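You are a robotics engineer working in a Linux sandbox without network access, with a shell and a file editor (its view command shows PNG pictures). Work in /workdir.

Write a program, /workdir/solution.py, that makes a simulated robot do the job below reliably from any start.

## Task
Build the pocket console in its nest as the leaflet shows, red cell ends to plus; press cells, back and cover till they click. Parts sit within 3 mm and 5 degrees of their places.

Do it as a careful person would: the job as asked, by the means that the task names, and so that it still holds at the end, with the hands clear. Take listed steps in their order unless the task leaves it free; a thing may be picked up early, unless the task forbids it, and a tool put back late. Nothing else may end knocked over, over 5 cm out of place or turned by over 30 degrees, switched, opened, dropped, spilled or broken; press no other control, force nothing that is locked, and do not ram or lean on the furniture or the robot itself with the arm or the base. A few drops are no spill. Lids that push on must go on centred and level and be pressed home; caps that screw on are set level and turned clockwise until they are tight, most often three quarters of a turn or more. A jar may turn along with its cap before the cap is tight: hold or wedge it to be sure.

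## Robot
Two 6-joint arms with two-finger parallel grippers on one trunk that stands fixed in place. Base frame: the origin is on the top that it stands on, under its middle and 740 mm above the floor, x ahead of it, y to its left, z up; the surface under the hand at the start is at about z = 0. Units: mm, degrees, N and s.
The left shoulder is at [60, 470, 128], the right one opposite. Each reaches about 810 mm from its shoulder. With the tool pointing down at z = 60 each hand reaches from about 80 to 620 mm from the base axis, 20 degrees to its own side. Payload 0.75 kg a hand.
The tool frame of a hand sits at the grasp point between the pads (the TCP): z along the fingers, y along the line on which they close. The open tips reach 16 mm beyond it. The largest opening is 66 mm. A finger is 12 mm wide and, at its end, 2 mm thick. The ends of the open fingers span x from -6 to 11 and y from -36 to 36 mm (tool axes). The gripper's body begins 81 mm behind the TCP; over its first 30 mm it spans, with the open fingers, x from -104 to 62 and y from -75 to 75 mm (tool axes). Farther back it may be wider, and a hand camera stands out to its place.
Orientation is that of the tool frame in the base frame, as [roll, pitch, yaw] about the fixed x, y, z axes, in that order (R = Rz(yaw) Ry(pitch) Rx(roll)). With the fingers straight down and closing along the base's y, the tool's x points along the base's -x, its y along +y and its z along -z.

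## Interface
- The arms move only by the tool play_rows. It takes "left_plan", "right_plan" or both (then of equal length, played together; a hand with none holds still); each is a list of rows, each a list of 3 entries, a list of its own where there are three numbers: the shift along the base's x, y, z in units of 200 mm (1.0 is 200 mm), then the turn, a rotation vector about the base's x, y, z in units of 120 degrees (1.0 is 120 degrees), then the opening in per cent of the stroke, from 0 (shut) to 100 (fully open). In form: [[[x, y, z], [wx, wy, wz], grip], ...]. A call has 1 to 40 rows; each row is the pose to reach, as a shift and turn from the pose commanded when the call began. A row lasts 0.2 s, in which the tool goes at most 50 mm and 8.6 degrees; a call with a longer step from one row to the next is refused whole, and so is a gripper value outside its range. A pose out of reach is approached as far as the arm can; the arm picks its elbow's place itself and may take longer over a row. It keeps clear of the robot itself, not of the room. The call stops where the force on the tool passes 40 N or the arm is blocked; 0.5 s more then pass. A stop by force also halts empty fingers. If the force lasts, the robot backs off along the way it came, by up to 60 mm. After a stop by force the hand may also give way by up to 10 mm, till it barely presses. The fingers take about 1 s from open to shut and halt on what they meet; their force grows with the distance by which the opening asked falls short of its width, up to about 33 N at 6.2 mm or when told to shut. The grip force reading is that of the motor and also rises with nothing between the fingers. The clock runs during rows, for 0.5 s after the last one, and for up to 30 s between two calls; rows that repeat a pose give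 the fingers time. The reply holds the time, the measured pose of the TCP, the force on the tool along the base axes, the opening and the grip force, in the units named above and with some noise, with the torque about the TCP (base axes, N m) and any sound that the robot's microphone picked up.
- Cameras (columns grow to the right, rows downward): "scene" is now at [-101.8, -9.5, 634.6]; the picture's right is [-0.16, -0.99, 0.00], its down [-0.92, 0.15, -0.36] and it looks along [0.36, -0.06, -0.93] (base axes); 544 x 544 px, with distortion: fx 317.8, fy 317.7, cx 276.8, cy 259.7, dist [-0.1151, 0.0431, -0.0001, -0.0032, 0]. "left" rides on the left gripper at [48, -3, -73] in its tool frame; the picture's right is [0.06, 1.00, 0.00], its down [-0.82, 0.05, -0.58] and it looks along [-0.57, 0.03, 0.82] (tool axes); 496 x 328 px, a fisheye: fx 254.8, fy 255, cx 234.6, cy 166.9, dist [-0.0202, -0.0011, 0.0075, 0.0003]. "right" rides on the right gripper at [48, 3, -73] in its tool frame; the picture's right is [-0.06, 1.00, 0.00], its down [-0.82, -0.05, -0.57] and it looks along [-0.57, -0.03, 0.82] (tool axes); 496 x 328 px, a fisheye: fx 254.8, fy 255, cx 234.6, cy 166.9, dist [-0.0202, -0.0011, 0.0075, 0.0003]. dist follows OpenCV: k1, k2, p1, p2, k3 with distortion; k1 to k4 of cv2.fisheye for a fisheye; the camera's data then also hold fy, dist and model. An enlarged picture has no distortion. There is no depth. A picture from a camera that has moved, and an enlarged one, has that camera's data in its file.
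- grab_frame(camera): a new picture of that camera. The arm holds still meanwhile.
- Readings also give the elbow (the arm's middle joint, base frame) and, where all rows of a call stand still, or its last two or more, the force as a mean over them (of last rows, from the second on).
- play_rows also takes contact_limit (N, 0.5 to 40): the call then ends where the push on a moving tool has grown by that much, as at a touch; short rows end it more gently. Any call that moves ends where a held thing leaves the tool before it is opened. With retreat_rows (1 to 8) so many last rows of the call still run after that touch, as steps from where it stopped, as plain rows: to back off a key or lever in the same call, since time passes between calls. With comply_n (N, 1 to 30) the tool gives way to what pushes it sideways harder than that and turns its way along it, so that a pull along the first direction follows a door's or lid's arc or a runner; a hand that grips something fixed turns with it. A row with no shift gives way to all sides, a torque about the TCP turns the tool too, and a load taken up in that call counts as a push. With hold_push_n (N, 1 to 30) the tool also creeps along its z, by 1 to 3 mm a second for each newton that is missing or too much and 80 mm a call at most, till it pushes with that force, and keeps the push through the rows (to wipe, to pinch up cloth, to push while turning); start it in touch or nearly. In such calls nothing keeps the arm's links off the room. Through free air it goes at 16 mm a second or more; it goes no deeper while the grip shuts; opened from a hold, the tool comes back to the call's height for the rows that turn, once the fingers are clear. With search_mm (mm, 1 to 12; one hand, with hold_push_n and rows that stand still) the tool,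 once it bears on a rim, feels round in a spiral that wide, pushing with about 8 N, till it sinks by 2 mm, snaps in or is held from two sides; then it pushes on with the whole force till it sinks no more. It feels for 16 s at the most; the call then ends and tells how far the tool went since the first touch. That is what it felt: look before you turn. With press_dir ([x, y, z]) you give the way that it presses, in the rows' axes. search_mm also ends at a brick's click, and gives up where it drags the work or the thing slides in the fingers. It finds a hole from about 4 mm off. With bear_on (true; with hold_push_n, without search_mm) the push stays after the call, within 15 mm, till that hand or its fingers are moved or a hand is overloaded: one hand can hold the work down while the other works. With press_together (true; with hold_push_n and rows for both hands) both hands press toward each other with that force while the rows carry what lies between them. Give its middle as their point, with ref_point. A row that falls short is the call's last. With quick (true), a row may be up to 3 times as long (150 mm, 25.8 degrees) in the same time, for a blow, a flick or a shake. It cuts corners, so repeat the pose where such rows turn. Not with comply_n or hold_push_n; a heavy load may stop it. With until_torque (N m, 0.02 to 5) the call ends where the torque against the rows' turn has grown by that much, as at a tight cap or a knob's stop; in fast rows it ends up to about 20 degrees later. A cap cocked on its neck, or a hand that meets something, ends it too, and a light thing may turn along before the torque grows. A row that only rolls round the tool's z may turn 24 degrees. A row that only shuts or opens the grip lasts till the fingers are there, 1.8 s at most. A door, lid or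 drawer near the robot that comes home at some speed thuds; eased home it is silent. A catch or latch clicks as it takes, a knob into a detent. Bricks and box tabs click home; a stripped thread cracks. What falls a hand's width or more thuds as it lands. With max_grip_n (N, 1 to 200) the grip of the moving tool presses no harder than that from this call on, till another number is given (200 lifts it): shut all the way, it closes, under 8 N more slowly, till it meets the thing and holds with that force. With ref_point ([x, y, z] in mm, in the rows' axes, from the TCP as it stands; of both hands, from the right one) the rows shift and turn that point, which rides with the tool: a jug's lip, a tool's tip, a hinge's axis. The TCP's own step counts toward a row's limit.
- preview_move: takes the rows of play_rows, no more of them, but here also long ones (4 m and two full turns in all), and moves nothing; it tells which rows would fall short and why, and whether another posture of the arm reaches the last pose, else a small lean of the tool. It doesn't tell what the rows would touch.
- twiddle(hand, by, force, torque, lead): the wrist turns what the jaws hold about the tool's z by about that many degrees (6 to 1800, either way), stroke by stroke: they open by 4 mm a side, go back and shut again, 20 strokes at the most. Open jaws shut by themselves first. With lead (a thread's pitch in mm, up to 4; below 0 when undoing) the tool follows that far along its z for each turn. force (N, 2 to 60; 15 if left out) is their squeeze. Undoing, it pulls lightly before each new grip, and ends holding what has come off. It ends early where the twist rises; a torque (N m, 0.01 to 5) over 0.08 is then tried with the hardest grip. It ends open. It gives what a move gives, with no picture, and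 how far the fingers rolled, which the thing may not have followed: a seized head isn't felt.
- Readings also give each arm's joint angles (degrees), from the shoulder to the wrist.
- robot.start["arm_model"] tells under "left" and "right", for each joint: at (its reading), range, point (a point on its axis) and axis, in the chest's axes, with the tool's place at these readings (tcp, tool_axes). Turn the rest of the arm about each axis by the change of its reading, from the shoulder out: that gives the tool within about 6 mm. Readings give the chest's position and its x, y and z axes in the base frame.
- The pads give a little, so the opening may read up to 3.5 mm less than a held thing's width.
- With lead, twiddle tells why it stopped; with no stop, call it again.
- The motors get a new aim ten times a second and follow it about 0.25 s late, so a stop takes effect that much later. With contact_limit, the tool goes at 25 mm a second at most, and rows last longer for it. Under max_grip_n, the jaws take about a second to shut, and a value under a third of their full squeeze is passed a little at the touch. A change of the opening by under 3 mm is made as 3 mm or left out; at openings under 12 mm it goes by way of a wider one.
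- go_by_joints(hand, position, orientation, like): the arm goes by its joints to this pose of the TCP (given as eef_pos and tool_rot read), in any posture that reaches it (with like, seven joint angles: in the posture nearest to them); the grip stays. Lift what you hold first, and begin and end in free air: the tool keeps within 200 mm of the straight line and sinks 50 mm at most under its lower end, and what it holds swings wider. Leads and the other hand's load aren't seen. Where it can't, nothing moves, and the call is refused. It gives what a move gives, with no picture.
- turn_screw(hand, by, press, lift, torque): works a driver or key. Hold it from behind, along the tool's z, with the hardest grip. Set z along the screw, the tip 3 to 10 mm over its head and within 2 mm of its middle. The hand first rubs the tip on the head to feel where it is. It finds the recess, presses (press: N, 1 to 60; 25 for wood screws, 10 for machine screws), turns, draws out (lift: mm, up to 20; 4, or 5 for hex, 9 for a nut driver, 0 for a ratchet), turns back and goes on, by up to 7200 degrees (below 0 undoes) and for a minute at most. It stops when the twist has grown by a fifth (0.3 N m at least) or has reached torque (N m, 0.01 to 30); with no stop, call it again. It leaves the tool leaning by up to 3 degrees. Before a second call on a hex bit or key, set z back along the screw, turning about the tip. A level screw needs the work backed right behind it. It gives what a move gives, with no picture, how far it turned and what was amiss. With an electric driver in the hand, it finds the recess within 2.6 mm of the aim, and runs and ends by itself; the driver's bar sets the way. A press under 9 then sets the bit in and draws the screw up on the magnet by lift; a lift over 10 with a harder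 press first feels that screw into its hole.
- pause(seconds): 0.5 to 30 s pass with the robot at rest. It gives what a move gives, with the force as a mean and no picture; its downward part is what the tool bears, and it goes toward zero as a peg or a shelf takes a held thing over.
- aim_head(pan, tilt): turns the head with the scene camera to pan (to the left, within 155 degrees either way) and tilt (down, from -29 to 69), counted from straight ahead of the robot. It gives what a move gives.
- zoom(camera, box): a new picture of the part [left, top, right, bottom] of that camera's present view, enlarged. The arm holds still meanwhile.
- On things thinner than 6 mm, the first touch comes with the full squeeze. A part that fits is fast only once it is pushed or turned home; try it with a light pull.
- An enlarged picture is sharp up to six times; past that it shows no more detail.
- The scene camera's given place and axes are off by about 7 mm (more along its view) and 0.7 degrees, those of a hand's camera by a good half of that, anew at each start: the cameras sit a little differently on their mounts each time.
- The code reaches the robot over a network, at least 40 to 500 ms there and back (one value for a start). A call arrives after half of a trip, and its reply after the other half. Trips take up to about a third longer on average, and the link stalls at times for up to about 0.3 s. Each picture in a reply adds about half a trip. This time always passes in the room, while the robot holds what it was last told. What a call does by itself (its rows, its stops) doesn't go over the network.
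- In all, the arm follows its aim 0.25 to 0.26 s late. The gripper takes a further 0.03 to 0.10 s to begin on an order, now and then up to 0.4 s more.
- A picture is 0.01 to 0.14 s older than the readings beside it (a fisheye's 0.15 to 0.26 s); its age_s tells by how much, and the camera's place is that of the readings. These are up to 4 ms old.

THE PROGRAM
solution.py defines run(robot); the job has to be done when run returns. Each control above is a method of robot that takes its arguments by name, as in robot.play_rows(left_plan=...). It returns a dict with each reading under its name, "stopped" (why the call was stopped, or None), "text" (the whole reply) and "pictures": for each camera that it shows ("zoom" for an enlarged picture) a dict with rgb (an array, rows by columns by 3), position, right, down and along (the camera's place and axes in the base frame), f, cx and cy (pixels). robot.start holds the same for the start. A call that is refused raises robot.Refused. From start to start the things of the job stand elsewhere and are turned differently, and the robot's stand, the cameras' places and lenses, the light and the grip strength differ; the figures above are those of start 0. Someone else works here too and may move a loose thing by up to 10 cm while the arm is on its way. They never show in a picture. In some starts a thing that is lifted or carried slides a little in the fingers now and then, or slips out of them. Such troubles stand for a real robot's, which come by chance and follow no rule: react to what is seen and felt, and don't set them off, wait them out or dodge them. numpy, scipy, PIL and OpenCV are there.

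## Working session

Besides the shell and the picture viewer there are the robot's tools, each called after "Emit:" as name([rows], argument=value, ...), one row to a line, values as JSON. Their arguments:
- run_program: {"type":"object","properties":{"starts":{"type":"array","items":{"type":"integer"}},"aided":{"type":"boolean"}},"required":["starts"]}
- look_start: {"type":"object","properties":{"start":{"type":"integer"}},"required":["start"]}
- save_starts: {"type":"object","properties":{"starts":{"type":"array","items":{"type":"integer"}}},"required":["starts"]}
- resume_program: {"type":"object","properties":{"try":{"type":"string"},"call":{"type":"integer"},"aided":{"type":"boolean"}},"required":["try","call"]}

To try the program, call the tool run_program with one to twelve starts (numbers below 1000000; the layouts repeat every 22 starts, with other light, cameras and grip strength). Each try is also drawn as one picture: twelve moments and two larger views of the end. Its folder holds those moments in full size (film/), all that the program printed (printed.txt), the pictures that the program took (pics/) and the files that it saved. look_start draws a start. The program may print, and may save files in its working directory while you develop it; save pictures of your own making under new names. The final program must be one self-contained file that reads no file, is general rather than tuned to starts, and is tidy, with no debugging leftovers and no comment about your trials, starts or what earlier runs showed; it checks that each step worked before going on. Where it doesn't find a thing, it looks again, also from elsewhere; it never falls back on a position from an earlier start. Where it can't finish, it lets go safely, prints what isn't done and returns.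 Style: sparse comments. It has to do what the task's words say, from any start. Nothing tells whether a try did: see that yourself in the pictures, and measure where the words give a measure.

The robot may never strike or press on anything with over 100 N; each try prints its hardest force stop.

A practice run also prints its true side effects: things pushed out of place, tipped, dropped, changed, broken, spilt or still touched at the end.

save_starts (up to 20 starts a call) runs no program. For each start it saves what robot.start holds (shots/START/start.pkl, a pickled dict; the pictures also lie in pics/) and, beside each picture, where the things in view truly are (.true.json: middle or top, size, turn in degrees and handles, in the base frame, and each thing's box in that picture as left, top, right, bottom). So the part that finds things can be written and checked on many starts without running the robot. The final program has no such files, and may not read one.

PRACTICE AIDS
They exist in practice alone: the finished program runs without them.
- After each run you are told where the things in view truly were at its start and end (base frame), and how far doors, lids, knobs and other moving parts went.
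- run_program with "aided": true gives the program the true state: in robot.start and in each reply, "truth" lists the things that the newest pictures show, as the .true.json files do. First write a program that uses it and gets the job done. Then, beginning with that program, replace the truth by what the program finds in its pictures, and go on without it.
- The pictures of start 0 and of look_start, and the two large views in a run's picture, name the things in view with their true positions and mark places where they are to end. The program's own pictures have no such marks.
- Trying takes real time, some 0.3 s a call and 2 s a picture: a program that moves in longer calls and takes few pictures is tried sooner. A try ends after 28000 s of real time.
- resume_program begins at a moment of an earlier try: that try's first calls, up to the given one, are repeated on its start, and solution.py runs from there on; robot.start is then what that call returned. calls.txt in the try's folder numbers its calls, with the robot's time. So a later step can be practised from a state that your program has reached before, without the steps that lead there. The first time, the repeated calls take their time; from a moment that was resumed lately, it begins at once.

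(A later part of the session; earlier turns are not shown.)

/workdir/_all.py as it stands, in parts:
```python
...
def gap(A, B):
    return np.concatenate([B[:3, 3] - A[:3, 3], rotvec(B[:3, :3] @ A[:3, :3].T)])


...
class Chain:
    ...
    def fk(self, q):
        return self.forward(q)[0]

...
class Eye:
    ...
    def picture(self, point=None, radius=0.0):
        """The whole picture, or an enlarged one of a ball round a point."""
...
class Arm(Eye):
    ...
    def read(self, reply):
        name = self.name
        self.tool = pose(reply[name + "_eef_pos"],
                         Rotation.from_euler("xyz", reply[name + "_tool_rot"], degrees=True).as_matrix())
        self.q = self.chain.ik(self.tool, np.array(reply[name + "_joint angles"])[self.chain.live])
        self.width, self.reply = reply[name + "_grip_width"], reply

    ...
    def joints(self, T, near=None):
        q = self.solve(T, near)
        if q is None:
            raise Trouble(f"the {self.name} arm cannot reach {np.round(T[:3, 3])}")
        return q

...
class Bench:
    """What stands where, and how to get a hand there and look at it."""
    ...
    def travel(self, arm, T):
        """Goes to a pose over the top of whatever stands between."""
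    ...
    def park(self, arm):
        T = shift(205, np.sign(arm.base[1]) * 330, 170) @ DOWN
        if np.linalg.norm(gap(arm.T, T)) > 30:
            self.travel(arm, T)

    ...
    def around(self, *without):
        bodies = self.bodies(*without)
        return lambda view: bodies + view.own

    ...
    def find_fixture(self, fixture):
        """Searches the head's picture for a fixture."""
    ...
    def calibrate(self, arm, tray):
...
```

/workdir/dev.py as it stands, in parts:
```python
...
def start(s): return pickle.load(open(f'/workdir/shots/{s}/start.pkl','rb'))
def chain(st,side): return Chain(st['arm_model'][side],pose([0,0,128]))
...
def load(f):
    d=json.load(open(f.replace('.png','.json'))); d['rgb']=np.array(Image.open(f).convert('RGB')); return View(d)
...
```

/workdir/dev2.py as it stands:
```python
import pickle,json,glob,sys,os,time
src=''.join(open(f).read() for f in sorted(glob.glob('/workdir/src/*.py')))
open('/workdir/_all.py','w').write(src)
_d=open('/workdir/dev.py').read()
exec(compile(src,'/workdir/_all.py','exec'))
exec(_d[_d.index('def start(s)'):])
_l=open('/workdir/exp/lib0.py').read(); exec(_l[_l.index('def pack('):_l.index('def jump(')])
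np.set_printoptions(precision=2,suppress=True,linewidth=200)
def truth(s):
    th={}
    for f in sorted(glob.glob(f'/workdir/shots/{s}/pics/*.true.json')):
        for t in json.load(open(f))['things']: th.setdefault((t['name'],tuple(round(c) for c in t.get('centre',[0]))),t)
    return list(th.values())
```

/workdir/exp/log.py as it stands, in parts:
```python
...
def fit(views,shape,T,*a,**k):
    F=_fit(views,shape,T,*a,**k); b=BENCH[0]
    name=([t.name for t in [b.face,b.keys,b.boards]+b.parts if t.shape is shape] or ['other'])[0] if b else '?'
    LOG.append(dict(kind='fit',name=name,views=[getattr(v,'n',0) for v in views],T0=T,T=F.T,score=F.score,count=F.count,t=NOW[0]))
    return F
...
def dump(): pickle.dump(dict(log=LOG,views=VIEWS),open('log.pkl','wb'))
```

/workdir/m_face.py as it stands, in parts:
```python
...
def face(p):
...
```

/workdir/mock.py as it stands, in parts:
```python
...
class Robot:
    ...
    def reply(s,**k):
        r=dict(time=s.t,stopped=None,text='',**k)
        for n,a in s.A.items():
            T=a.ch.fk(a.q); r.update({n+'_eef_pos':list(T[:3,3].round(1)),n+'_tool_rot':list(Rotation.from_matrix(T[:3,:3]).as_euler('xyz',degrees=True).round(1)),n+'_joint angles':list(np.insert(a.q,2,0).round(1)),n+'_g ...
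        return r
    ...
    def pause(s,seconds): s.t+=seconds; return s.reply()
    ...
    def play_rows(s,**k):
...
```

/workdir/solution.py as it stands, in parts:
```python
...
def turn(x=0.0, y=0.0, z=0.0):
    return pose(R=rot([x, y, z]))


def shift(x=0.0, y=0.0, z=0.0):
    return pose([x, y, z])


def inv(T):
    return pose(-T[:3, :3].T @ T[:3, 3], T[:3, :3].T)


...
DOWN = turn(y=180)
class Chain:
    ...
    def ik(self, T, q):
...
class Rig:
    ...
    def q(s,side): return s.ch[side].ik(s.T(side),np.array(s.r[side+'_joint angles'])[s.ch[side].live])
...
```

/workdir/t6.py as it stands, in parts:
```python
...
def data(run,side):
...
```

View /workdir/start0/pics/000_scene.png

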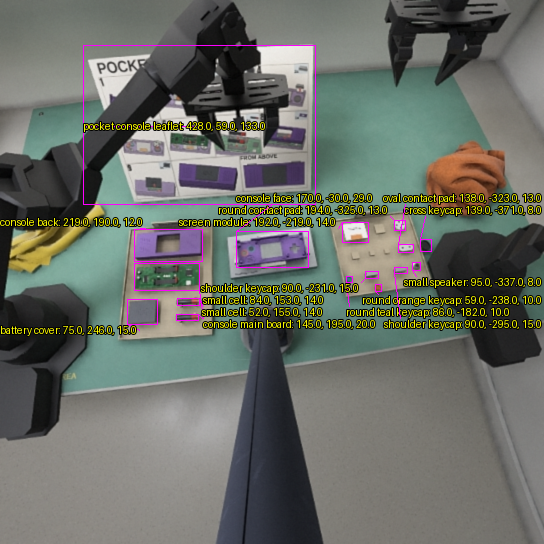

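```bash
cd /workdir && cat exp/e8.py t6.py && python - <<'E'
from t6 import *
O=data('014_start17','right')
for i,o in enumerate(O):
    print(i,o['name'] if 'name' in o else '', 'c',np.round(o['c']-O[3]['c'],2),'q-c',np.round(o['q']-o['c'],2))
E
```

```text
def run(robot):
    g=Rig(robot); s='right'
    g.go('left',down(180,250,200))
    g.go('right',down(190,-30,150))
    T0=down(190,-30,105); jump(g,s,T0)
    def tag(t): g.log[-1]['tag']=t
    g.call('pause',seconds=15)
    for i in range(16): g.rows(s,[turn(z=0)@g.cmd[s]@turn(z=-.04)]); tag('yaw.04')
    for i in range(10): g.rows(s,[g.cmd[s]@turn(z=-.17)]); tag('yaw.17')
    for i in range(16): g.rows(s,[shift(x=.07)@g.cmd[s]]); tag('x.07')
    ch=g.ch[s]
    for j,band in ((2,.42),(4,.14),(5,.13),(0,.17),(1,.95)):
        jump(g,s,T0); g.call('pause',seconds=8); tag('pause'); q0=ch.ik(T0,g.q(s)); e=np.eye(6)[j]
        for i in range(8):
            sg=1-2*(i%2); end=q0+e*.3*(sg>0)
            g.rows(s,[ch.fk(end+e*sg*band)]*3+[ch.fk(end)]); tag(f'j{j}')
    g.save()
from dev2 import *
np.set_printoptions(precision=2,suppress=True,linewidth=220,sign=' ',floatmode='fixed')
def data(run,side):
    L=pickle.load(open(f'runs/{run}/log.pkl','rb')); ch=chain(start(int(run.split('start')[1])),side); O=[]
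    for k,l in enumerate(L):
        o=l['out']
        if side+'_eef_pos' not in o or k<4: continue
        qr=np.array(o[side+'_joint angles'])[ch.live]; c=ch.ik(l['cmd'][side],qr); q=(ch.ik(l['tool'][side],qr)+qr)/2
        J=ch.forward(q)[1]; tau=np.degrees(J[:3]).T@np.array(o[side+'_ft_force'])/1000+J[3:].T@np.array(o[side+'_ft_torque'])
        O.append(dict(tag=l.get('tag'),c=c,q=q,tau=tau,J=J,o=o,name=l['name']))
    return O
if __name__=='__main__':
    O=data('014_start17','right')
    for k,o in enumerate(O):
        if o['tag'] in('yaw.04','j2','j4','pause'): print(o['tag'].ljust(6),o['q']-o['c'],o['tau'])
    ims=[]
    for run in ('008_start0','014_start17'):
        O=data(run,'right'); E=np.array([o['q']-o['c'] for o in O]); T=np.array([o['tau'] for o in O])
        ims+=[plot([(E[:,j],T[:,j])],500,200,f'{run} j{j}',dots=True) for j in range(6)]
    savepng('v/a.png',grid_im(ims,3))
    print([o['o']['text'] for o in O if o['name']=='pause'][0][:900])
0 play_rows c [ 0.00 -0.00  0.00  0.00 -0.00  0.12] q-c [-0.05  0.36  0.34  0.04 -0.04 -0.03]
1 play_rows c [ 0.00 -0.00  0.00  0.00 -0.00  0.08] q-c [-0.05  0.37  0.35  0.04 -0.05  0.01]
2 play_rows c [ 0.00 -0.00  0.00  0.00 -0.00  0.04] q-c [-0.05  0.37  0.36  0.04 -0.06  0.05]
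3 play_rows c [ 0.00  0.00  0.00  0.00  0.00  0.00] q-c [-0.05  0.42  0.31  0.04 -0.07  0.09]
4 play_rows c [-0.00  0.00 -0.00 -0.00  0.00 -0.04] q-c [-0.07  0.43  0.30  0.09 -0.06  0.10]
5 play_rows c [-0.00  0.00 -0.00 -0.00  0.00 -0.08] q-c [-0.07  0.43  0.30  0.09 -0.06  0.14]
6 play_rows c [-0.00  0.00 -0.00 -0.00  0.00 -0.12] q-c [-0.04  0.47  0.24  0.07  0.02  0.21]
7 play_rows c [-0.00  0.00 -0.00 -0.00  0.00 -0.16] q-c [-0.04  0.48  0.24  0.07  0.01  0.25]
8 play_rows c [-0.00  0.00 -0.00 -0.00  0.00 -0.20] q-c [-0.04  0.48  0.25  0.07 -0.00  0.29]
9 play_rows c [-0.00  0.00 -0.00 -0.00  0.00 -0.24] q-c [-0.04  0.48  0.25  0.07 -0.01  0.33]
10 play_rows c [-0.00  0.00 -0.00 -0.00  0.00 -0.28] q-c [-0.04  0.49  0.31  0.07 -0.02  0.37]
11 play_rows c [-0.00  0.00 -0.00 -0.00  0.00 -0.32] q-c [-0.04  0.49  0.31  0.07 -0.03  0.41]
12 play_rows c [-0.00  0.00 -0.00 -0.00  0.00 -0.36] q-c [-0.02  0.52  0.30  0.08  0.27  0.06]
13 play_rows c [-0.00  0.00 -0.00 -0.00  0.00 -0.40] q-c [-0.02  0.53  0.26  0.08  0.29  0.11]
14 play_rows c [-0.00  0.00 -0.00 -0.00  0.00 -0.44] q-c [-0.02  0.54  0.24  0.08  0.30  0.15]
15 play_rows c [-0.00  0.00 -0.00 -0.00  0.00 -0.48] q-c [-0.02  0.55  0.17  0.08  0.31  0.18]
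16 play_rows c [-0.00  0.00 -0.00 -0.00  0.00 -0.65] q-c [-0.02  0.57  0.14  0.14  0.27 -0.04]
17 play_rows c [-0.00  0.00 -0.00 -0.00  0.00 -0.82] q-c [-0.02  0.58  0.15  0.14  0.21  0.13]
18 play_rows c [-0.00  0.00 -0.00 -0.00  0.00 -0.99] q-c [-0.02  0.57  0.17  0.14  0.19  0.30]
19 play_rows c [-0.00  0.00 -0.00 -0.00  0.00 -1.16] q-c [-0.02  0.59  0.21 -0.06  0.15  0.39]
20 play_rows c [-0.00  0.00 -0.00 -0.00  0.00 -1.33] q-c [-0.04  0.60  0.21 -0.02  0.17  0.13]
21 play_rows c [-0.00  0.00 -0.00 -0.00  0.00 -1.50] q-c [-0.04  0.59  0.23 -0.02  0.15  0.30]
22 play_rows c [-0.00  0.00 -0.00 -0.00  0.00 -1.67] q-c [-0.02  0.65  0.23  0.03  0.09  0.09]
23 play_rows c [-0.00  0.00 -0.00 -0.00  0.00 -1.84] q-c [-0.03  0.65  0.25  0.03  0.07  0.25]
24 play_rows c [-0.00  0.00 -0.00 -0.00  0.00 -2.01] q-c [-0.04  0.63  0.27  0.08  0.08  0.00]
25 play_rows c [-0.00  0.00 -0.00 -0.00  0.00 -2.18] q-c [-0.03  0.63  0.28  0.08  0.07  0.18]
26 play_rows c [-0.01  0.00 -0.01 -0.00  0.00 -2.19] q-c [-0.01  0.66  0.24  0.06  0.13  0.20]
27 play_rows c [-0.02  0.01 -0.01 -0.00  0.01 -2.20] q-c [-0.01  0.66  0.31  0.06  0.12  0.21]
28 play_rows c [-0.03  0.01 -0.02 -0.00  0.01 -2.21] q-c [ 0.00  0.65  0.33  0.06  0.10  0.21]
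29 play_rows c [-0.03  0.02 -0.02 -0.00  0.01 -2.21] q-c [ 0.01  0.65  0.34  0.06  0.09  0.12]
30 play_rows c [-0.04  0.02 -0.03 -0.00  0.01 -2.22] q-c [ 0.01  0.65  0.35  0.06  0.09  0.12]
31 play_rows c [-0.05  0.02 -0.04 -0.00  0.02 -2.23] q-c [ 0.03  0.65  0.36  0.06  0.08  0.14]
32 play_rows c [-0.06  0.03 -0.04 -0.00  0.02 -2.24] q-c [ 0.03  0.65  0.36  0.11  0.08  0.14]
33 play_rows c [-0.07  0.03 -0.05 -0.00  0.02 -2.25] q-c [ 0.04  0.64  0.37  0.11  0.07  0.15]
34 play_rows c [-0.08  0.03 -0.05 -0.00  0.02 -2.26] q-c [ 0.02  0.65  0.36  0.16  0.09  0.12]
35 play_rows c [-0.08  0.04 -0.06 -0.00  0.02 -2.26] q-c [ 0.03  0.64  0.39  0.16  0.07  0.12]
36 play_rows c [-0.09  0.04 -0.07 -0.00  0.03 -2.27] q-c [-0.02  0.64  0.40  0.16  0.06  0.13]
37 play_rows c [-0.10  0.05 -0.07 -0.00  0.03 -2.28] q-c [-0.01  0.69  0.40  0.16  0.06  0.13]
38 play_rows c [-0.11  0.05 -0.08 -0.00  0.03 -2.29] q-c [-0.01  0.69  0.40  0.16  0.06  0.14]
39 play_rows c [-0.12  0.05 -0.08 -0.00  0.03 -2.30] q-c [-0.00  0.69  0.34  0.16  0.07  0.15]
40 play_rows c [-0.13  0.06 -0.09 -0.00  0.04 -2.31] q-c [ 0.01  0.70  0.33  0.16  0.07  0.16]
41 play_rows c [-0.13  0.06 -0.10 -0.00  0.04 -2.31] q-c [ 0.01  0.71  0.32  0.16  0.08  0.16]
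42 go_by_joints c [-0.13  0.06 -0.10 -0.00  0.04 -2.31] q-c [-0.01  0.69  0.35 -0.02  0.02  2.21]
43 pause c [ 0.00 -0.00  0.00  0.00 -0.00  0.16] q-c [-0.04  0.77  0.31 -0.04 -0.01 -0.21]
44 play_rows c [ 0.00 -0.00  0.30  0.00 -0.00  0.16] q-c [-0.03  0.79  0.37 -0.08  0.26 -0.19]
45 play_rows c [ 0.00 -0.00  0.00  0.00 -0.00  0.16] q-c [-0.01  0.86  0.34  0.01 -0.03 -0.13]
46 play_rows c [ 0.00 -0.00  0.30  0.00 -0.00  0.16] q-c [-0.04  0.85  0.15  0.12  0.19 -0.17]
47 play_rows c [ 0.00 -0.00  0.00  0.00 -0.00  0.16] q-c [-0.03  0.83  0.06 -0.02  0.18 -0.10]
48 play_rows c [ 0.00 -0.00  0.30  0.00 -0.00  0.16] q-c [-0.03  0.83  0.50 -0.01  0.06 -0.11]
49 play_rows c [ 0.00 -0.00  0.00  0.00 -0.00  0.16] q-c [-0.03  0.84  0.66  0.07 -0.00 -0.11]
50 play_rows c [ 0.00 -0.00  0.30  0.00 -0.00  0.16] q-c [-0.02  0.85  0.64  0.12  0.05 -0.16]
51 play_rows c [ 0.00 -0.00  0.00  0.00 -0.00  0.16] q-c [-0.03  0.84  0.38  0.06 -0.04 -0.16]
52 go_by_joints c [ 0.00 -0.00  0.00  0.00 -0.00  0.16] q-c [-0.03  0.82  0.48  0.08 -0.17 -0.17]
53 pause c [ 0.00 -0.00  0.00  0.00 -0.00  0.16] q-c [ 0.05  0.84  0.53  0.06 -0.19 -0.18]
54 play_rows c [ 0.00 -0.00  0.00  0.00  0.30  0.16] q-c [-0.00  0.83  0.53  0.15 -0.32 -0.19]
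55 play_rows c [ 0.00 -0.00  0.00  0.00 -0.00  0.16] q-c [-0.01  0.82  0.49 -0.00 -0.03 -0.18]
56 play_rows c [ 0.00 -0.00  0.00  0.00  0.30  0.16] q-c [-0.00  0.86  0.45  0.03 -0.18 -0.17]
57 play_rows c [ 0.00 -0.00  0.00  0.00 -0.00  0.16] q-c [-0.00  0.86  0.37 -0.07  0.12 -0.21]
58 play_rows c [ 0.00 -0.00  0.00  0.00  0.30  0.16] q-c [-0.00  0.89  0.32 -0.04  0.07  0.03]
59 play_rows c [ 0.00 -0.00  0.00  0.00 -0.00  0.16] q-c [-0.01  0.87  0.26  0.17  0.37 -0.06]
60 play_rows c [ 0.00 -0.00  0.00  0.00  0.30  0.16] q-c [-0.02  0.86  0.26 -0.05  0.10 -0.09]
61 play_rows c [ 0.00 -0.00  0.00  0.00 -0.00  0.16] q-c [-0.03  0.86  0.21  0.07  0.38 -0.11]
62 go_by_joints c [ 0.00 -0.00  0.00  0.00 -0.00  0.16] q-c [-0.02  0.86  0.17  0.03  0.29 -0.09]
63 pause c [ 0.00 -0.00  0.00  0.00 -0.00  0.16] q-c [-0.06  0.95  0.20  0.08  0.24 -0.09]
64 play_rows c [ 0.00 -0.00  0.00  0.00 -0.00  0.46] q-c [-0.04  0.95  0.24 -0.02 -0.12  0.19]
65 play_rows c [ 0.00 -0.00  0.00  0.00 -0.00  0.16] q-c [-0.03  0.94  0.27  0.03 -0.13  0.15]
66 play_rows c [ 0.00 -0.00  0.00  0.00 -0.00  0.46] q-c [-0.02  0.95  0.26  0.02 -0.09 -0.14]
67 play_rows c [ 0.00 -0.00  0.00  0.00 -0.00  0.16] q-c [-0.04  0.96  0.24  0.07 -0.01  0.13]
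68 play_rows c [ 0.00 -0.00  0.00  0.00 -0.00  0.46] q-c [-0.04  0.95  0.23  0.07 -0.00 -0.17]
69 play_rows c [ 0.00 -0.00  0.00  0.00 -0.00  0.16] q-c [-0.04  0.94  0.25  0.07  0.04  0.13]
70 play_rows c [ 0.00 -0.00  0.00  0.00 -0.00  0.46] q-c [-0.04  0.95  0.16  0.07  0.07 -0.17]
71 play_rows c [ 0.00 -0.00  0.00  0.00 -0.00  0.16] q-c [-0.03  0.95  0.16  0.07  0.07  0.14]
72 go_by_joints c [ 0.00 -0.00  0.00  0.00 -0.00  0.16] q-c [-0.03  0.95  0.16  0.07  0.07  0.14]
73 pause c [ 0.00 -0.00  0.00  0.00 -0.00  0.16] q-c [-0.02  0.96  0.22  0.05  0.10  0.15]
74 play_rows c [ 0.30 -0.00  0.00  0.00 -0.00  0.16] q-c [ 0.07  0.96  0.23 -0.15  0.06  0.12]
75 play_rows c [ 0.00 -0.00  0.00  0.00 -0.00  0.16] q-c [-0.03  0.97  0.25  0.07 -0.03  0.09]
76 play_rows c [ 0.30 -0.00  0.00  0.00 -0.00  0.16] q-c [-0.13  0.99  0.14  0.05  0.10  0.04]
77 play_rows c [ 0.00 -0.00  0.00  0.00 -0.00  0.16] q-c [ 0.04  0.96  0.22  0.07 -0.05  0.11]
78 play_rows c [ 0.30 -0.00  0.00  0.00 -0.00  0.16] q-c [-0.06  1.00  0.11  0.08  0.23 -0.09]
79 play_rows c [ 0.00 -0.00  0.00  0.00 -0.00  0.16] q-c [ 0.18  1.00  0.15 -0.03 -0.08  0.21]
80 play_rows c [ 0.30 -0.00  0.00  0.00 -0.00  0.16] q-c [-0.15  1.00  0.16  0.06 -0.08 -0.18]
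81 play_rows c [ 0.00 -0.00  0.00  0.00 -0.00  0.16] q-c [-0.13  1.02  0.21  0.16  0.02 -0.18]
82 go_by_joints c [ 0.00 -0.00  0.00  0.00 -0.00  0.16] q-c [-0.13  1.01  0.20  0.16  0.03 -0.18]
83 pause c [ 0.00 -0.00  0.00  0.00 -0.00  0.16] q-c [-0.13  1.05  0.08  0.15  0.16 -0.17]
84 play_rows c [ 0.00  0.30  0.00  0.00 -0.00  0.16] q-c [-0.11  1.23  0.06  0.03  0.19  0.02]
85 play_rows c [ 0.00 -0.00  0.00  0.00 -0.00  0.16] q-c [-0.02  1.47  0.10 -0.08 -0.15  0.22]
86 play_rows c [ 0.00  0.30  0.00  0.00 -0.00  0.16] q-c [-0.02  1.15  0.19  0.04  0.04 -0.14]
87 play_rows c [ 0.00 -0.00  0.00  0.00 -0.00  0.16] q-c [-0.02  1.44  0.26  0.04 -0.02 -0.05]
88 play_rows c [ 0.00  0.30  0.00  0.00 -0.00  0.16] q-c [-0.03  1.14  0.27 -0.01 -0.03 -0.11]
89 play_rows c [ 0.00 -0.00  0.00  0.00 -0.00  0.16] q-c [-0.02  1.44  0.35 -0.05 -0.22 -0.09]
90 play_rows c [ 0.00  0.30  0.00  0.00 -0.00  0.16] q-c [-0.03  1.17  0.41 -0.02 -0.09 -0.01]
91 play_rows c [ 0.00 -0.00  0.00  0.00 -0.00  0.16] q-c [-0.04  1.44  0.44 -0.01 -0.20  0.04]
```

```bash
cd /workdir && cat exp/e6.py | head -30 && python - <<'E'
from t6 import *
import pickle
L=pickle.load(open('runs/009_start0/log.pkl','rb'))
O=data('009_start0','right'); ch=chain(start(0),'right')
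last=None
for i,o in enumerate(O[:75]):
    T=ch.fk(o['c'])
    if last is not None: print(i,o['name'][:5],'%.1f'%o['o']['time'],np.round(gap(last,T),1),'q-c',np.round(o['q']-o['c'],2))
    last=T
E
```

```text
def run(robot):
    g=Rig(robot)
    g.go('left',down(230,250,220)); g.go('right',down(200,-130,130),hold=3)
    def own(side,tag):
        b=View(g.call('grab_frame',camera=side)['pictures'][side]); g.log[-1]['tag']=(side,tag,'wide')
        w=g.r[side+'_grip_width']; T=g.T(side)
        for s in ((-1,1) if w>12 else (0,)):
            zoom_at(g,side,b,apply(T,[0,s*(w/2+3),5]),45); g.log[-1]['tag']=(side,tag,s)
        zoom_at(g,side,b,apply(T,[0,0,-10]),120); g.log[-1]['tag']=(side,tag,'mid')
    def other(tag):
        b=View(g.call('grab_frame',camera='left')['pictures']['left']); g.log[-1]['tag']=('left',tag,'wide')
        zoom_at(g,'left',b,apply(g.T('right'),[0,0,-5]),50); g.log[-1]['tag']=('left',tag,'tips')
        zoom_at(g,'left',b,apply(g.T('right'),[0,0,-50]),130); g.log[-1]['tag']=('left',tag,'body')
    g.go('left',down(200,150,200,-90)); g.go('left',aim([200,-130,125],205,-90,75,up=14),hold=3)
    for grip in (100,75,50,30,15,0):
        g.go('right',g.cmd['right'],grip,hold=6); own('right','own')
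        if grip in (50,0): other('other')
    g.go('right',g.cmd['right'],40,hold=6)
    for yaw in (-45,0,45,90,135,180):
        g.go('right',down(200,-130,130,yaw),hold=3); other('other')
    g.go('right',down(200,-130,130,90)); g.go('right',down(220,-280,200,0))
    g.go('left',down(200,150,200,-90)); g.go('left',down(260,80,120,0))
    for grip in (100,50,15):
        g.go('left',g.cmd['left'],grip,hold=6); own('left','own')
    g.go('left',down(250,300,250))
    g.save()
1 play_ 9.9 [ 0.00  0.00  0.00  0.00  0.00  0.00] q-c [ 0.49 -0.68  0.47 -0.49  0.18  0.38]
2 play_ 11.0 [ 0.00  0.00  0.00  0.00  0.00  0.00] q-c [ 0.46 -0.67  0.49 -0.44  0.16  0.35]
3 play_ 12.1 [-0.00 -0.00 -0.00 -0.00  0.00  0.00] q-c [ 0.48 -0.65  0.58 -0.45  0.16  0.32]
4 play_ 13.1 [ 0.00  0.00  0.00  0.00  0.00  0.00] q-c [ 0.48 -0.66  0.61 -0.45  0.13  0.31]
5 play_ 14.2 [ 0.00  0.00 -0.00  0.00  0.00  0.00] q-c [ 0.48 -0.65  0.59 -0.45  0.09  0.32]
6 play_ 15.2 [ 0.00 -0.00  0.00 -0.00 -0.00  0.00] q-c [ 0.49 -0.57  0.62 -0.47  0.13  0.33]
7 play_ 16.3 [ 0.00  0.00  0.00  0.00 -0.00 -0.00] q-c [ 0.49 -0.57  0.65 -0.52  0.11  0.33]
8 play_ 17.3 [ 0.00  0.00  0.00  0.00  0.00  0.00] q-c [ 0.47 -0.56  0.67 -0.52  0.07  0.32]
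9 play_ 18.4 [ 0.00  0.00  0.00  0.00  0.00  0.00] q-c [ 0.48 -0.56  0.70 -0.52  0.04  0.32]
10 play_ 19.5 [ 0.00  0.00  0.00  0.00  0.00  0.00] q-c [ 0.48 -0.53  0.66 -0.53  0.09  0.33]
11 play_ 20.5 [ 0.00  0.00  0.00  0.00  0.00  0.00] q-c [ 0.48 -0.53  0.68 -0.53  0.08  0.33]
12 play_ 21.6 [ 0.00 -0.00  0.00  0.00 -0.00  0.00] q-c [ 0.49 -0.47  0.73 -0.53  0.07  0.34]
13 play_ 23.4 [ 0.00  0.00  0.00  0.00  0.00  0.00] q-c [ 0.49 -0.46  0.75 -0.53  0.04  0.34]
14 play_ 25.3 [ 0.00  0.00  0.00  0.00  0.00  0.00] q-c [ 0.49 -0.44  0.73 -0.55  0.08  0.35]
15 play_ 27.2 [ 0.00  0.00  0.00  0.00  0.00  0.00] q-c [ 0.49 -0.43  0.74 -0.55  0.07  0.35]
16 play_ 29.0 [ 0.00 -0.00 -0.00 -0.00 -0.00 -0.00] q-c [ 0.49 -0.43  0.75 -0.55  0.00  0.35]
17 play_ 30.9 [-0.00  0.00  0.00  0.00  0.00  0.00] q-c [ 0.49 -0.37  0.76 -0.55 -0.02  0.35]
18 play_ 32.8 [ 0.00  0.00  0.00  0.00  0.00  0.00] q-c [ 0.51 -0.38  0.80 -0.55 -0.04  0.36]
19 play_ 34.6 [ 0.00  0.00  0.00  0.00  0.00  0.00] q-c [ 0.52 -0.35  0.76 -0.56  0.02  0.37]
20 play_ 36.5 [ 0.00  0.00  0.00  0.00  0.00  0.00] q-c [ 0.52 -0.34  0.77 -0.56 -0.00  0.37]
21 play_ 37.6 [ 0.20 -0.00 -0.00 -0.00 -0.00 -0.00] q-c [ 0.59 -0.35  0.79 -0.56 -0.02  0.40]
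22 play_ 38.6 [ 0.20  0.00 -0.00 -0.00  0.00  0.00] q-c [ 0.56 -0.36  0.81 -0.56 -0.03  0.42]
23 play_ 39.7 [ 0.20 -0.00  0.00  0.00  0.00  0.00] q-c [ 0.54 -0.31  0.82 -0.56 -0.04  0.50]
24 play_ 40.8 [ 0.20  0.00  0.00 -0.00 -0.00 -0.00] q-c [ 0.56 -0.31  0.82 -0.56 -0.04  0.47]
25 play_ 41.8 [ 0.20  0.00  0.00 -0.00 -0.00  0.00] q-c [ 0.52 -0.31  0.83 -0.56 -0.04  0.48]
26 play_ 42.9 [ 0.20 -0.00 -0.00  0.00  0.00 -0.00] q-c [ 0.53 -0.31  0.83 -0.56 -0.04  0.48]
27 play_ 43.9 [ 0.20 -0.00  0.00  0.00 -0.00 -0.00] q-c [ 0.47 -0.32  0.79 -0.56 -0.05  0.42]
28 play_ 45.0 [ 0.20 -0.00 -0.00 -0.00  0.00  0.00] q-c [ 0.47 -0.32  0.79 -0.56 -0.04  0.42]
29 play_ 46.1 [ 0.20  0.00  0.00  0.00 -0.00  0.00] q-c [ 0.48 -0.30  0.83 -0.55 -0.11  0.43]
30 play_ 47.1 [ 0.20 -0.00  0.00 -0.00  0.00 -0.00] q-c [ 0.50 -0.30  0.78 -0.55 -0.11  0.45]
31 play_ 48.2 [ 0.20  0.00 -0.00 -0.00  0.00 -0.00] q-c [ 0.52 -0.31  0.80 -0.55 -0.11  0.47]
32 play_ 49.2 [ 0.20  0.00  0.00  0.00 -0.00 -0.00] q-c [ 0.45 -0.31  0.81 -0.55 -0.12  0.41]
33 play_ 50.3 [ 0.20 -0.00 -0.00 -0.00  0.00 -0.00] q-c [ 0.48 -0.29  0.78 -0.56 -0.07  0.44]
34 play_ 51.4 [ 0.20 -0.00  0.00  0.00 -0.00  0.00] q-c [ 0.50 -0.32  0.83 -0.55 -0.14  0.45]
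35 play_ 52.4 [ 0.20  0.00  0.00 -0.00  0.00  0.00] q-c [ 0.52 -0.32  0.82 -0.55 -0.13  0.47]
36 play_ 53.5 [ 0.20 -0.00  0.00  0.00 -0.00 -0.00] q-c [ 0.48 -0.25  0.76 -0.55 -0.13  0.43]
37 play_ 54.5 [ 0.20 -0.00 -0.00  0.00  0.00  0.00] q-c [ 0.48 -0.26  0.75 -0.55 -0.12  0.43]
38 play_ 55.6 [ 0.20  0.00  0.00 -0.00 -0.00  0.00] q-c [ 0.50 -0.26  0.75 -0.55 -0.12  0.45]
39 play_ 56.7 [ 0.20 -0.00  0.00  0.00 -0.00 -0.00] q-c [ 0.43 -0.25  0.70 -0.55 -0.12  0.39]
40 play_ 57.7 [ 0.20  0.00 -0.00 -0.00  0.00 -0.00] q-c [ 0.43 -0.26  0.71 -0.55 -0.13  0.38]
41 play_ 58.8 [ 0.20  0.00  0.00  0.00  0.00  0.00] q-c [ 0.46 -0.27  0.72 -0.55 -0.13  0.36]
42 play_ 59.9 [ 0.20 -0.00  0.00 -0.00 -0.00 -0.00] q-c [ 0.47 -0.28  0.74 -0.55 -0.13  0.38]
43 play_ 61.0 [ 0.20 -0.00  0.00  0.00 -0.00  0.00] q-c [ 0.45 -0.23  0.74 -0.55 -0.08  0.40]
44 play_ 62.0 [ 0.20 -0.00 -0.00 -0.00  0.00 -0.00] q-c [ 0.47 -0.23  0.69 -0.55 -0.08  0.42]
45 play_ 63.1 [ 0.20  0.00  0.00 -0.00  0.00  0.00] q-c [ 0.48 -0.23  0.68 -0.55 -0.08  0.43]
46 play_ 64.4 [ 0.00  0.00  0.00  0.00  0.00  0.00] q-c [ 0.48 -0.23  0.69 -0.55 -0.08  0.44]
47 play_ 65.6 [ 0.00 -0.00  0.00 -0.00 -0.00 -0.00] q-c [ 0.49 -0.22  0.71 -0.55 -0.16  0.44]
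48 play_ 66.9 [-0.00  0.00 -0.00 -0.00 -0.00 -0.00] q-c [ 0.49 -0.23  0.81 -0.55 -0.20  0.44]
49 play_ 68.2 [ 0.00  0.00  0.00  0.00  0.00  0.00] q-c [ 0.49 -0.20  0.78 -0.56 -0.16  0.45]
50 play_ 69.4 [ 0.00 -0.00  0.00  0.00  0.00  0.00] q-c [ 0.55 -0.20  0.77 -0.56 -0.16  0.45]
51 play_ 70.7 [-0.00  0.00  0.00 -0.00 -0.00  0.00] q-c [ 0.55 -0.14  0.78 -0.56 -0.16  0.45]
52 play_ 71.9 [ 0.00  0.00  0.00  0.00  0.00  0.00] q-c [ 0.55 -0.15  0.78 -0.56 -0.16  0.46]
53 play_ 73.2 [ 0.00  0.00 -0.00  0.00  0.00  0.00] q-c [ 0.48 -0.15  0.78 -0.56 -0.16  0.44]
54 play_ 75.1 [ 0.00  0.00  0.00  0.00  0.00  0.00] q-c [ 0.47 -0.14  0.78 -0.56 -0.17  0.43]
55 play_ 76.9 [ 0.00  0.00  0.00  0.00  0.00  0.00] q-c [ 0.48 -0.14  0.79 -0.56 -0.18  0.44]
56 play_ 78.8 [ 0.00  0.00  0.00 -0.00  0.00 -0.00] q-c [ 0.46 -0.16  0.84 -0.56 -0.21  0.37]
57 play_ 80.7 [ 0.00  0.00  0.00  0.00  0.00  0.00] q-c [ 0.47 -0.15  0.84 -0.56 -0.22  0.38]
58 play_ 82.5 [-0.00  0.00  0.00 -0.00 -0.00  0.00] q-c [ 0.49 -0.15  0.78 -0.56 -0.16  0.45]
59 play_ 84.4 [-0.00 -0.00 -0.00  0.00  0.00 -0.00] q-c [ 0.47 -0.08  0.72 -0.56 -0.12  0.38]
60 play_ 86.3 [ 0.00 -0.00 -0.00  0.00  0.00 -0.00] q-c [ 0.46 -0.07  0.67 -0.56 -0.12  0.37]
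61 play_ 88.1 [-0.00  0.00  0.00 -0.00 -0.00  0.00] q-c [ 0.47 -0.07  0.68 -0.56 -0.14  0.43]
62 play_ 90.2 [ 0.00  0.00  0.00 -0.00 -0.00 -0.00] q-c [ 0.49 -0.05  0.73 -0.58 -0.11  0.45]
63 play_ 92.2 [ 0.00  0.00  0.00  0.00  0.00 -0.00] q-c [ 0.55 -0.03  0.71 -0.53 -0.09  0.50]
64 play_ 94.3 [-0.00 -0.00  0.00 -0.00 -0.00  0.00] q-c [ 0.49 -0.02  0.70 -0.53 -0.10  0.43]
65 play_ 96.3 [ 0.00 -0.00 -0.00 -0.00  0.00 -0.00] q-c [ 0.54 -0.03  0.73 -0.53 -0.12  0.44]
66 play_ 98.4 [-0.00  0.00  0.00  0.00 -0.00  0.00] q-c [ 0.48 -0.03  0.74 -0.53 -0.13  0.42]
67 play_ 100.5 [ 0.00  0.00  0.00  0.00  0.00 -0.00] q-c [ 0.56 -0.02  0.72 -0.53 -0.12  0.51]
68 play_ 102.5 [ 0.00  0.00 -0.00 -0.00 -0.00  0.00] q-c [ 0.48  0.04  0.71 -0.53 -0.11  0.43]
69 play_ 104.6 [ 0.00 -0.00  0.00  0.00 -0.00 -0.00] q-c [ 0.55  0.03  0.81 -0.54 -0.16  0.50]
70 play_ 106.1 [-0.00  0.00 -0.00 -0.00  0.00  0.00] q-c [ 0.55  0.02  0.90 -0.54 -0.18  0.50]
71 play_ 107.5 [  0.00   0.00  -0.00  -0.00  -0.00 -10.00] q-c [ 0.45  0.02  0.92 -0.43 -0.21 -0.07]
72 play_ 109.0 [-0.00  0.00  0.00  0.00  0.00 10.00] q-c [ 0.45 -0.02  1.02 -0.46 -0.56  0.84]
73 play_ 110.5 [ -0.00   0.00  -0.00   0.00   0.00 -10.00] q-c [ 0.45 -0.02  1.11 -0.63 -0.48  0.36]
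74 play_ 111.9 [ 0.00  0.00 -0.00 -0.00 -0.00 10.00] q-c [ 0.44  0.04  1.04 -0.54 -0.39  0.75]
```

```bash
cd /workdir && cat > exp/e9.py <<'E'
def run(robot):
    S=[]
    try:
        b=Bench(robot); a=b.right
        for f in (b.face,b.keys): b.find_fixture(f)
        b.park(b.left)
        T=a.chain.fk(a.joints(shift(205,-300,170)@DOWN)); q=a.chain.ik(T,a.q)
        a.read(robot.go_by_joints(hand='right',position=T[:3,3].tolist(),orientation=Rotation.from_matrix(T[:3,:3]).as_euler('xyz',degrees=True).tolist(),like=np.insert(q,2,0).tolist())); a.command=T
        b.calibrate(a,b.keys)
        rng=np.random.default_rng(1)
        def rows(ds,tag,look=False):
            a.command=shift(*ds[-1])@a.command
            a.read(robot.play_rows(right_plan=[[[float(x)/200 for x in d],[0,0,0],100] for d in ds])); note(tag,look)
        def note(tag,look):
            s=dict(tag=tag,t=a.reply['time'],q=a.q.copy(),c=a.chain.ik(a.command,a.q),cmd=a.command.copy(),T=a.T,f=a.reply['right_ft_force'])
            if look:
                v=a.picture(); F=fit([v],b.face.shape,b.face.T,b.around(b.face),2,(3,3,3,2,2,2)); s['V']=b.face.T@inv(F.T)@a.T; s['score']=F.score
            S.append(s)
        def wait(t,tag,look=True): a.read(robot.pause(seconds=t)); note(tag,look)
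        for yaw in (30,):
            b.travel(a,b.face.T@shift(-16,20,85)@turn(z=yaw)@DOWN); note('start',False)
            rows([[0,0,-5*i] for i in range(1,5)],'down20',True); wait(4,'w'); wait(8,'w')
            for size in (.4,.4,.4,.4,1,1,1,1,2.5,2.5,2.5,2.5):
                k=len(S)//3%4; d=np.array([[1,0,0],[0,1,0],[-1,0,0],[0,-1,0]][k])*size
                rows([d],'lat',True); wait(3,'w',False); wait(6,'w')
            for dz in (1,1,1,1,1,1,3,3,3):
                rows([[0,0,-dz]],'dn',True); wait(3,'w',False); wait(6,'w')
            rows([[0,0,5*i] for i in range(1,6)],'up25',True)
            rows([[0,0,-5*i] for i in range(1,5)],'down20',True); wait(4,'w'); wait(8,'w')
        b.park(a)
    finally: dump(); pickle.dump(S,open('s.pkl','wb'))
E
cat src/*.py exp/log.py exp/e9.py > solution.py; python -c "import ast;ast.parse(open('solution.py').read())"
```

```text
(no output)
```

Emit:
run_program(starts=[17], aided=true)

```text
start 17: the program ran to its end; ended at 327 s after 143 calls; force stops 0; side effects: none; picture: runs/015_start17/film.png
truly, at the start (base frame, mm): screen module middle [192.0, -219.0, 14.0], turned -90.0 degrees; small speaker middle [65.0, -349.0, 11.0], turned -17.0 degrees; cross keycap middle [69.0, -187.0, 10.0], turned 8.0 degrees; round orange keycap middle [188.0, -159.0, 6.0], turned -12.0 degrees; round teal keycap middle [112.0, -186.0, 10.0], turned -180.0 degrees; shoulder keycap middle [90.0, -231.0, 15.0], turned -90.0 degrees; shoulder keycap middle [90.0, -295.0, 15.0], turned -90.0 degrees; round contact pad middle [194.0, -325.0, 13.0], turned -90.0 degrees; oval contact pad middle [138.0, -323.0, 13.0], turned -90.0 degrees; console main board middle [134.0, 199.0, 20.0], turned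 -100.0 degrees; small cell middle [69.0, 163.0, 14.0], turned -100.0 degrees; small cell middle [38.0, 168.0, 14.0], turned -100.0 degrees; console back middle [207.0, 186.0, 12.0], turned -100.0 degrees; battery cover middle [69.0, 256.0, 15.0], turned -100.0 degrees; pocket console leaflet middle [429.0, -36.0, 133.0], turned -93.0 degrees; console face middle [170.0, -30.0, 29.0], turned -90.0 degrees
truly, at the end (base frame, mm): screen module middle [192.0, -219.0, 14.0], turned -90.0 degrees; small speaker middle [65.0, -349.0, 11.0], turned -17.0 degrees; cross keycap middle [69.0, -187.0, 10.0], turned 8.0 degrees; round orange keycap middle [188.0, -159.0, 6.0], turned -12.0 degrees; round teal keycap middle [112.0, -186.0, 10.0], turned -180.0 degrees; shoulder keycap middle [90.0, -231.0, 15.0], turned -90.0 degrees; shoulder keycap middle [90.0, -295.0, 15.0], turned -90.0 degrees; round contact pad middle [194.0, -325.0, 13.0], turned -90.0 degrees; oval contact pad middle [138.0, -323.0, 13.0], turned -90.0 degrees; console main board middle [134.0, 199.0, 20.0], turned -100.0 degrees; small cell middle [69.0, 163.0, 14.0], turned -100.0 degrees; small cell middle [38.0, 168.0, 14.0], turned -100.0 degrees; console back middle [207.0, 186.0, 12.0], turned -100.0 degrees; battery cover middle [69.0, 256.0, 15.0], turned -100.0 degrees; key tray middle [140.0, -265.0, 15.0], turned -90.0 degrees; board tray middle [132.0, 199.0, 15.0], turned -100.0 degrees
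```

```bash
cd /workdir && cat > t8.py <<'E'
from dev2 import *
np.set_printoptions(precision=2,suppress=True,linewidth=220,sign=' ',floatmode='fixed')
S=pickle.load(open(sys.argv[1]+'/s.pkl','rb')); s0=S[3]; last=S[0]
for s in S:
    dc=s['cmd'][:3,3]-last['cmd'][:3,3]; c=s['cmd'][:3,3]-s0['cmd'][:3,3]
    print(s['tag'].ljust(6),'%4.0f'%s['t'],dc if dc.any() else ' '*19,'read',s['T'][:3,3]-s0['T'][:3,3]-c,'seen',gap(s0['V'],s['V'])[:3]-c if 'V' in s else ' '*19,'q-c',s['q']-s['c']); last=s
E
python t8.py runs/015_start17
```

```text
start    39                     read [ 0.52 -0.79 -4.89] seen                     q-c [-0.13  0.73  0.45 -0.05  0.13  0.04]
down20   40 [  0.00   0.00 -20.00] read [ 0.82  1.43  3.91] seen [ 0.94  1.58  3.87] q-c [-0.10 -0.03 -0.05 -0.07  0.34  0.26]
w        45                     read [ 0.40  0.96  2.21] seen [ 0.45  0.59  2.18] q-c [-0.07  0.16 -0.03 -0.04  0.40  0.19]
w        54                     read [ 0.00  0.00  0.00] seen [ 0.00  0.00  0.00] q-c [-0.02  0.24  0.28 -0.10  0.23  0.16]
lat      55 [ 0.00  0.40  0.00] read [-0.09 -0.42 -0.21] seen [-0.09 -0.46 -0.16] q-c [ 0.01  0.23  0.34 -0.17  0.26  0.31]
w        59                     read [-0.19 -0.02 -0.50] seen                     q-c [ 0.03  0.31  0.26 -0.17  0.25  0.23]
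w        66                     read [-0.29  0.38 -1.20] seen [-0.23  0.31 -1.01] q-c [ 0.05  0.42  0.22 -0.17  0.18  0.25]
lat      67 [-0.40  0.00  0.00] read [ 0.11  0.38 -1.30] seen [ 0.13  0.17 -1.13] q-c [ 0.00  0.44  0.21 -0.17  0.18  0.20]
w        71                     read [ 0.01  0.48 -1.70] seen                     q-c [ 0.02  0.48  0.23 -0.17  0.12  0.22]
w        78                     read [-0.33  0.36 -2.49] seen [-0.25  0.41 -2.46] q-c [-0.01  0.58  0.22 -0.01  0.15  0.14]
lat      79 [ 0.00 -0.40  0.00] read [-0.32  0.74 -2.70] seen [-0.20  0.69 -2.59] q-c [ 0.02  0.72  0.04 -0.07  0.28  0.20]
w        83                     read [-0.42  0.74 -3.10] seen                     q-c [ 0.04  0.74  0.08 -0.07  0.21  0.31]
w        90                     read [-0.35  0.53 -3.49] seen [-0.22  0.37 -3.63] q-c [-0.01  0.77  0.11  0.01  0.22  0.24]
lat      91 [ 0.40  0.00  0.00] read [-0.64  0.43 -3.59] seen [-0.56  0.52 -3.74] q-c [ 0.02  0.75  0.17  0.01  0.18  0.27]
w        95                     read [-0.34  0.13 -4.09] seen                     q-c [-0.02  0.73  0.29  0.01  0.07  0.23]
w       102                     read [-0.33  0.11 -5.00] seen [-0.29  0.05 -5.00] q-c [ 0.00  0.84  0.31 -0.06  0.03  0.28]
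lat     103 [ 0.00  1.00  0.00] read [-0.33 -0.89 -5.10] seen [-0.28 -0.80 -4.97] q-c [-0.02  0.65  0.62 -0.06 -0.10  0.26]
w       107                     read [-0.44 -0.17 -4.29] seen                     q-c [-0.02  0.68  0.41  0.01  0.00  0.24]
w       114                     read [-0.45  0.36 -3.98] seen [-0.38  0.23 -4.14] q-c [-0.03  0.71  0.31  0.07  0.00  0.20]
lat     115 [-1.00  0.00  0.00] read [ 0.75  0.46 -4.28] seen [ 0.61  0.34 -4.13] q-c [-0.18  0.79  0.24  0.08 -0.01  0.06]
w       119                     read [ 0.65  0.56 -4.28] seen                     q-c [-0.16  0.81  0.21  0.08  0.00  0.07]
w       126                     read [ 0.56  0.34 -4.79] seen [ 0.38  0.30 -4.68] q-c [-0.13  0.84  0.25  0.01  0.00  0.13]
lat     127 [ 0.00 -1.00  0.00] read [ 0.16  1.14 -4.69] seen [ 0.41  1.36 -4.84] q-c [-0.06  0.97  0.02  0.01  0.10  0.19]
w       131                     read [-0.05  0.60 -5.19] seen                     q-c [-0.05  0.99  0.09  0.02  0.15  0.10]
w       138                     read [-0.05  0.50 -5.69] seen [ 0.02  0.37 -5.67] q-c [-0.06  1.00  0.17  0.02  0.06  0.10]
lat     139 [ 1.00  0.00  0.00] read [-1.15  0.40 -5.69] seen [-0.95  0.44 -5.78] q-c [ 0.07  0.94  0.27  0.02  0.03  0.23]
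w       143                     read [-0.98  0.09 -6.08] seen                     q-c [ 0.01  0.96  0.32  0.10  0.02  0.24]
w       150                     read [-0.87 -0.03 -6.19] seen [-0.69  0.00 -6.56] q-c [ 0.02  1.00  0.27  0.03  0.11  0.27]
lat     151 [ 0.00  2.50  0.00] read [-0.75 -2.00 -5.79] seen [-0.61 -1.92 -5.97] q-c [-0.03  0.51  0.99  0.02 -0.26  0.22]
w       155                     read [-0.64 -0.96 -4.89] seen                     q-c [-0.02  0.56  0.73  0.01 -0.19  0.24]
w       162                     read [-0.45 -0.54 -4.68] seen [-0.40 -0.38 -4.74] q-c [-0.06  0.58  0.66  0.07 -0.22  0.18]
lat     163 [-2.50  0.00  0.00] read [ 1.05  0.06 -4.68] seen [ 1.27 -0.12 -4.88] q-c [-0.22  0.75  0.38  0.08 -0.11  0.01]
w       167                     read [ 0.75  0.16 -4.68] seen                     q-c [-0.18  0.75  0.37  0.08 -0.11 -0.05]
w       173                     read [ 0.46  0.03 -4.99] seen [ 0.53  0.33 -5.22] q-c [-0.12  0.79  0.37  0.01 -0.07  0.03]
lat     175 [ 0.00 -2.50  0.00] read [-0.07  1.07 -6.59] seen [ 0.23  1.30 -6.94] q-c [-0.05  1.26 -0.07  0.04  0.19  0.10]
w       179                     read [-0.37  0.47 -7.29] seen                     q-c [-0.03  1.18  0.20  0.04 -0.01  0.12]
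w       185                     read [-0.38 -0.06 -7.99] seen [-0.32 -0.08 -8.14] q-c [-0.04  1.22  0.27  0.05  0.02  0.10]
lat     186 [ 2.50  0.00  0.00] read [-1.88 -0.36 -7.79] seen [-2.01 -0.24 -8.07] q-c [ 0.13  1.10  0.44  0.05 -0.01  0.28]
w       190                     read [-1.36 -0.03 -7.29] seen                     q-c [ 0.08  1.05  0.42  0.03 -0.09  0.23]
w       197                     read [-1.17  0.27 -6.89] seen [-1.08  0.07 -6.99] q-c [ 0.07  1.09  0.27  0.03  0.02  0.32]
dn      198 [ 0.00  0.00 -1.00] read [-1.05  0.61 -5.89] seen [-0.92  0.35 -6.15] q-c [ 0.07  1.00  0.22  0.02  0.02  0.32]
w       202                     read [-0.96  0.07 -6.39] seen                     q-c [ 0.04  1.03  0.26  0.03  0.09  0.29]
w       209                     read [-0.96 -0.42 -6.79] seen [-0.76 -0.18 -7.19] q-c [ 0.02  0.97  0.45  0.03 -0.04  0.28]
dn      210 [ 0.00  0.00 -1.00] read [-0.86 -0.32 -5.89] seen [-0.75 -0.34 -6.19] q-c [ 0.01  0.94  0.32  0.03  0.12  0.26]
w       214                     read [-0.76 -0.32 -6.09] seen                     q-c [ 0.00  0.95  0.33  0.03  0.09  0.25]
w       221                     read [-0.66 -0.42 -6.29] seen [-0.51 -0.26 -6.70] q-c [-0.01  0.95  0.38  0.03  0.05  0.24]
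dn      222 [ 0.00  0.00 -1.00] read [-0.53  0.45 -5.49] seen [-0.32  0.35 -5.71] q-c [ 0.01  0.87  0.34  0.00 -0.12  0.27]
w       226                     read [-0.45 -0.06 -6.39] seen                     q-c [-0.05  0.88  0.51  0.08 -0.23  0.19]
w       233                     read [-0.34 -0.38 -6.89] seen [-0.23 -0.59 -7.27] q-c [-0.04  0.91  0.56  0.02 -0.24  0.22]
dn      234 [ 0.00  0.00 -1.00] read [-0.34 -0.38 -5.99] seen [-0.26 -0.79 -6.32] q-c [-0.04  0.86  0.47  0.02 -0.09  0.21]
w       238                     read [-0.44 -0.28 -6.19] seen                     q-c [-0.03  0.89  0.46  0.02 -0.11  0.23]
w       245                     read [-0.64 -0.18 -6.29] seen [-0.48 -0.44 -6.73] q-c [-0.00  0.90  0.45  0.02 -0.12  0.25]
dn      246 [ 0.00  0.00 -1.00] read [-0.64 -0.08 -5.39] seen [-0.46 -0.37 -5.73] q-c [ 0.00  0.87  0.33  0.02  0.04  0.25]
w       250                     read [-0.54 -0.38 -5.59] seen                     q-c [-0.02  0.83  0.43  0.02 -0.03  0.24]
w       257                     read [-0.34 -0.28 -5.99] seen [-0.22 -0.26 -6.28] q-c [-0.04  0.88  0.43  0.02 -0.07  0.21]
dn      258 [ 0.00  0.00 -1.00] read [-0.34 -0.28 -4.99] seen [-0.24 -0.26 -5.36] q-c [-0.04  0.83  0.32  0.02  0.09  0.21]
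w       262                     read [-0.55 -0.15 -5.29] seen                     q-c [-0.04  0.80  0.42  0.09 -0.06  0.19]
w       269                     read [-0.75 -0.05 -5.59] seen [-0.45  0.25 -5.98] q-c [-0.01  0.83  0.43  0.09 -0.10  0.22]
dn      270 [ 0.00  0.00 -3.00] read [-0.42  0.82 -3.09] seen [-0.24  1.05 -3.10] q-c [-0.02  0.66  0.21  0.06  0.01  0.22]
w       274                     read [-0.33  0.19 -3.99] seen                     q-c [-0.05  0.71  0.32  0.07 -0.01  0.18]
w       281                     read [-0.44 -0.44 -4.99] seen [-0.18 -0.40 -5.14] q-c [-0.06  0.75  0.45  0.09 -0.04  0.17]
dn      282 [ 0.00  0.00 -3.00] read [-0.31  0.53 -1.89] seen [ 0.02  0.72 -2.29] q-c [-0.04  0.54  0.16  0.06  0.17  0.19]
w       286                     read [-0.41  0.13 -3.19] seen                     q-c [-0.04  0.55  0.42  0.06 -0.09  0.20]
w       293                     read [-0.52 -0.10 -3.99] seen [-0.30 -0.06 -4.34] q-c [-0.04  0.65  0.41  0.07 -0.04  0.20]
dn      294 [ 0.00  0.00 -3.00] read [-0.41  0.43 -1.19] seen [-0.23  0.45 -1.47] q-c [-0.03  0.48  0.12  0.06  0.27  0.20]
w       298                     read [-0.61  0.54 -2.09] seen                     q-c [-0.00  0.55  0.19  0.06  0.14  0.23]
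w       305                     read [-0.39  0.01 -3.10] seen [-0.45  0.13 -3.10] q-c [-0.01  0.58  0.34 -0.01  0.03  0.15]
up25    307 [  0.00   0.00  25.00] read [ -1.17  -2.34 -16.78] seen [ -0.98  -2.39 -16.56] q-c [-0.02  1.98  0.79  0.07 -0.19  0.23]
down20  309 [  0.00   0.00 -20.00] read [-0.42  0.96 -3.09] seen [-0.15  1.10 -3.41] q-c [ 0.01  0.84 -0.09  0.01  0.34  0.16]
w       314                     read [-0.14  0.15 -4.19] seen [-0.05  0.29 -4.36] q-c [-0.08  0.82  0.17  0.09  0.17  0.05]
w       323                     read [-0.03 -0.27 -4.99] seen [ 0.06 -0.17 -5.11] q-c [-0.08  0.85  0.28  0.02  0.10  0.18]
```

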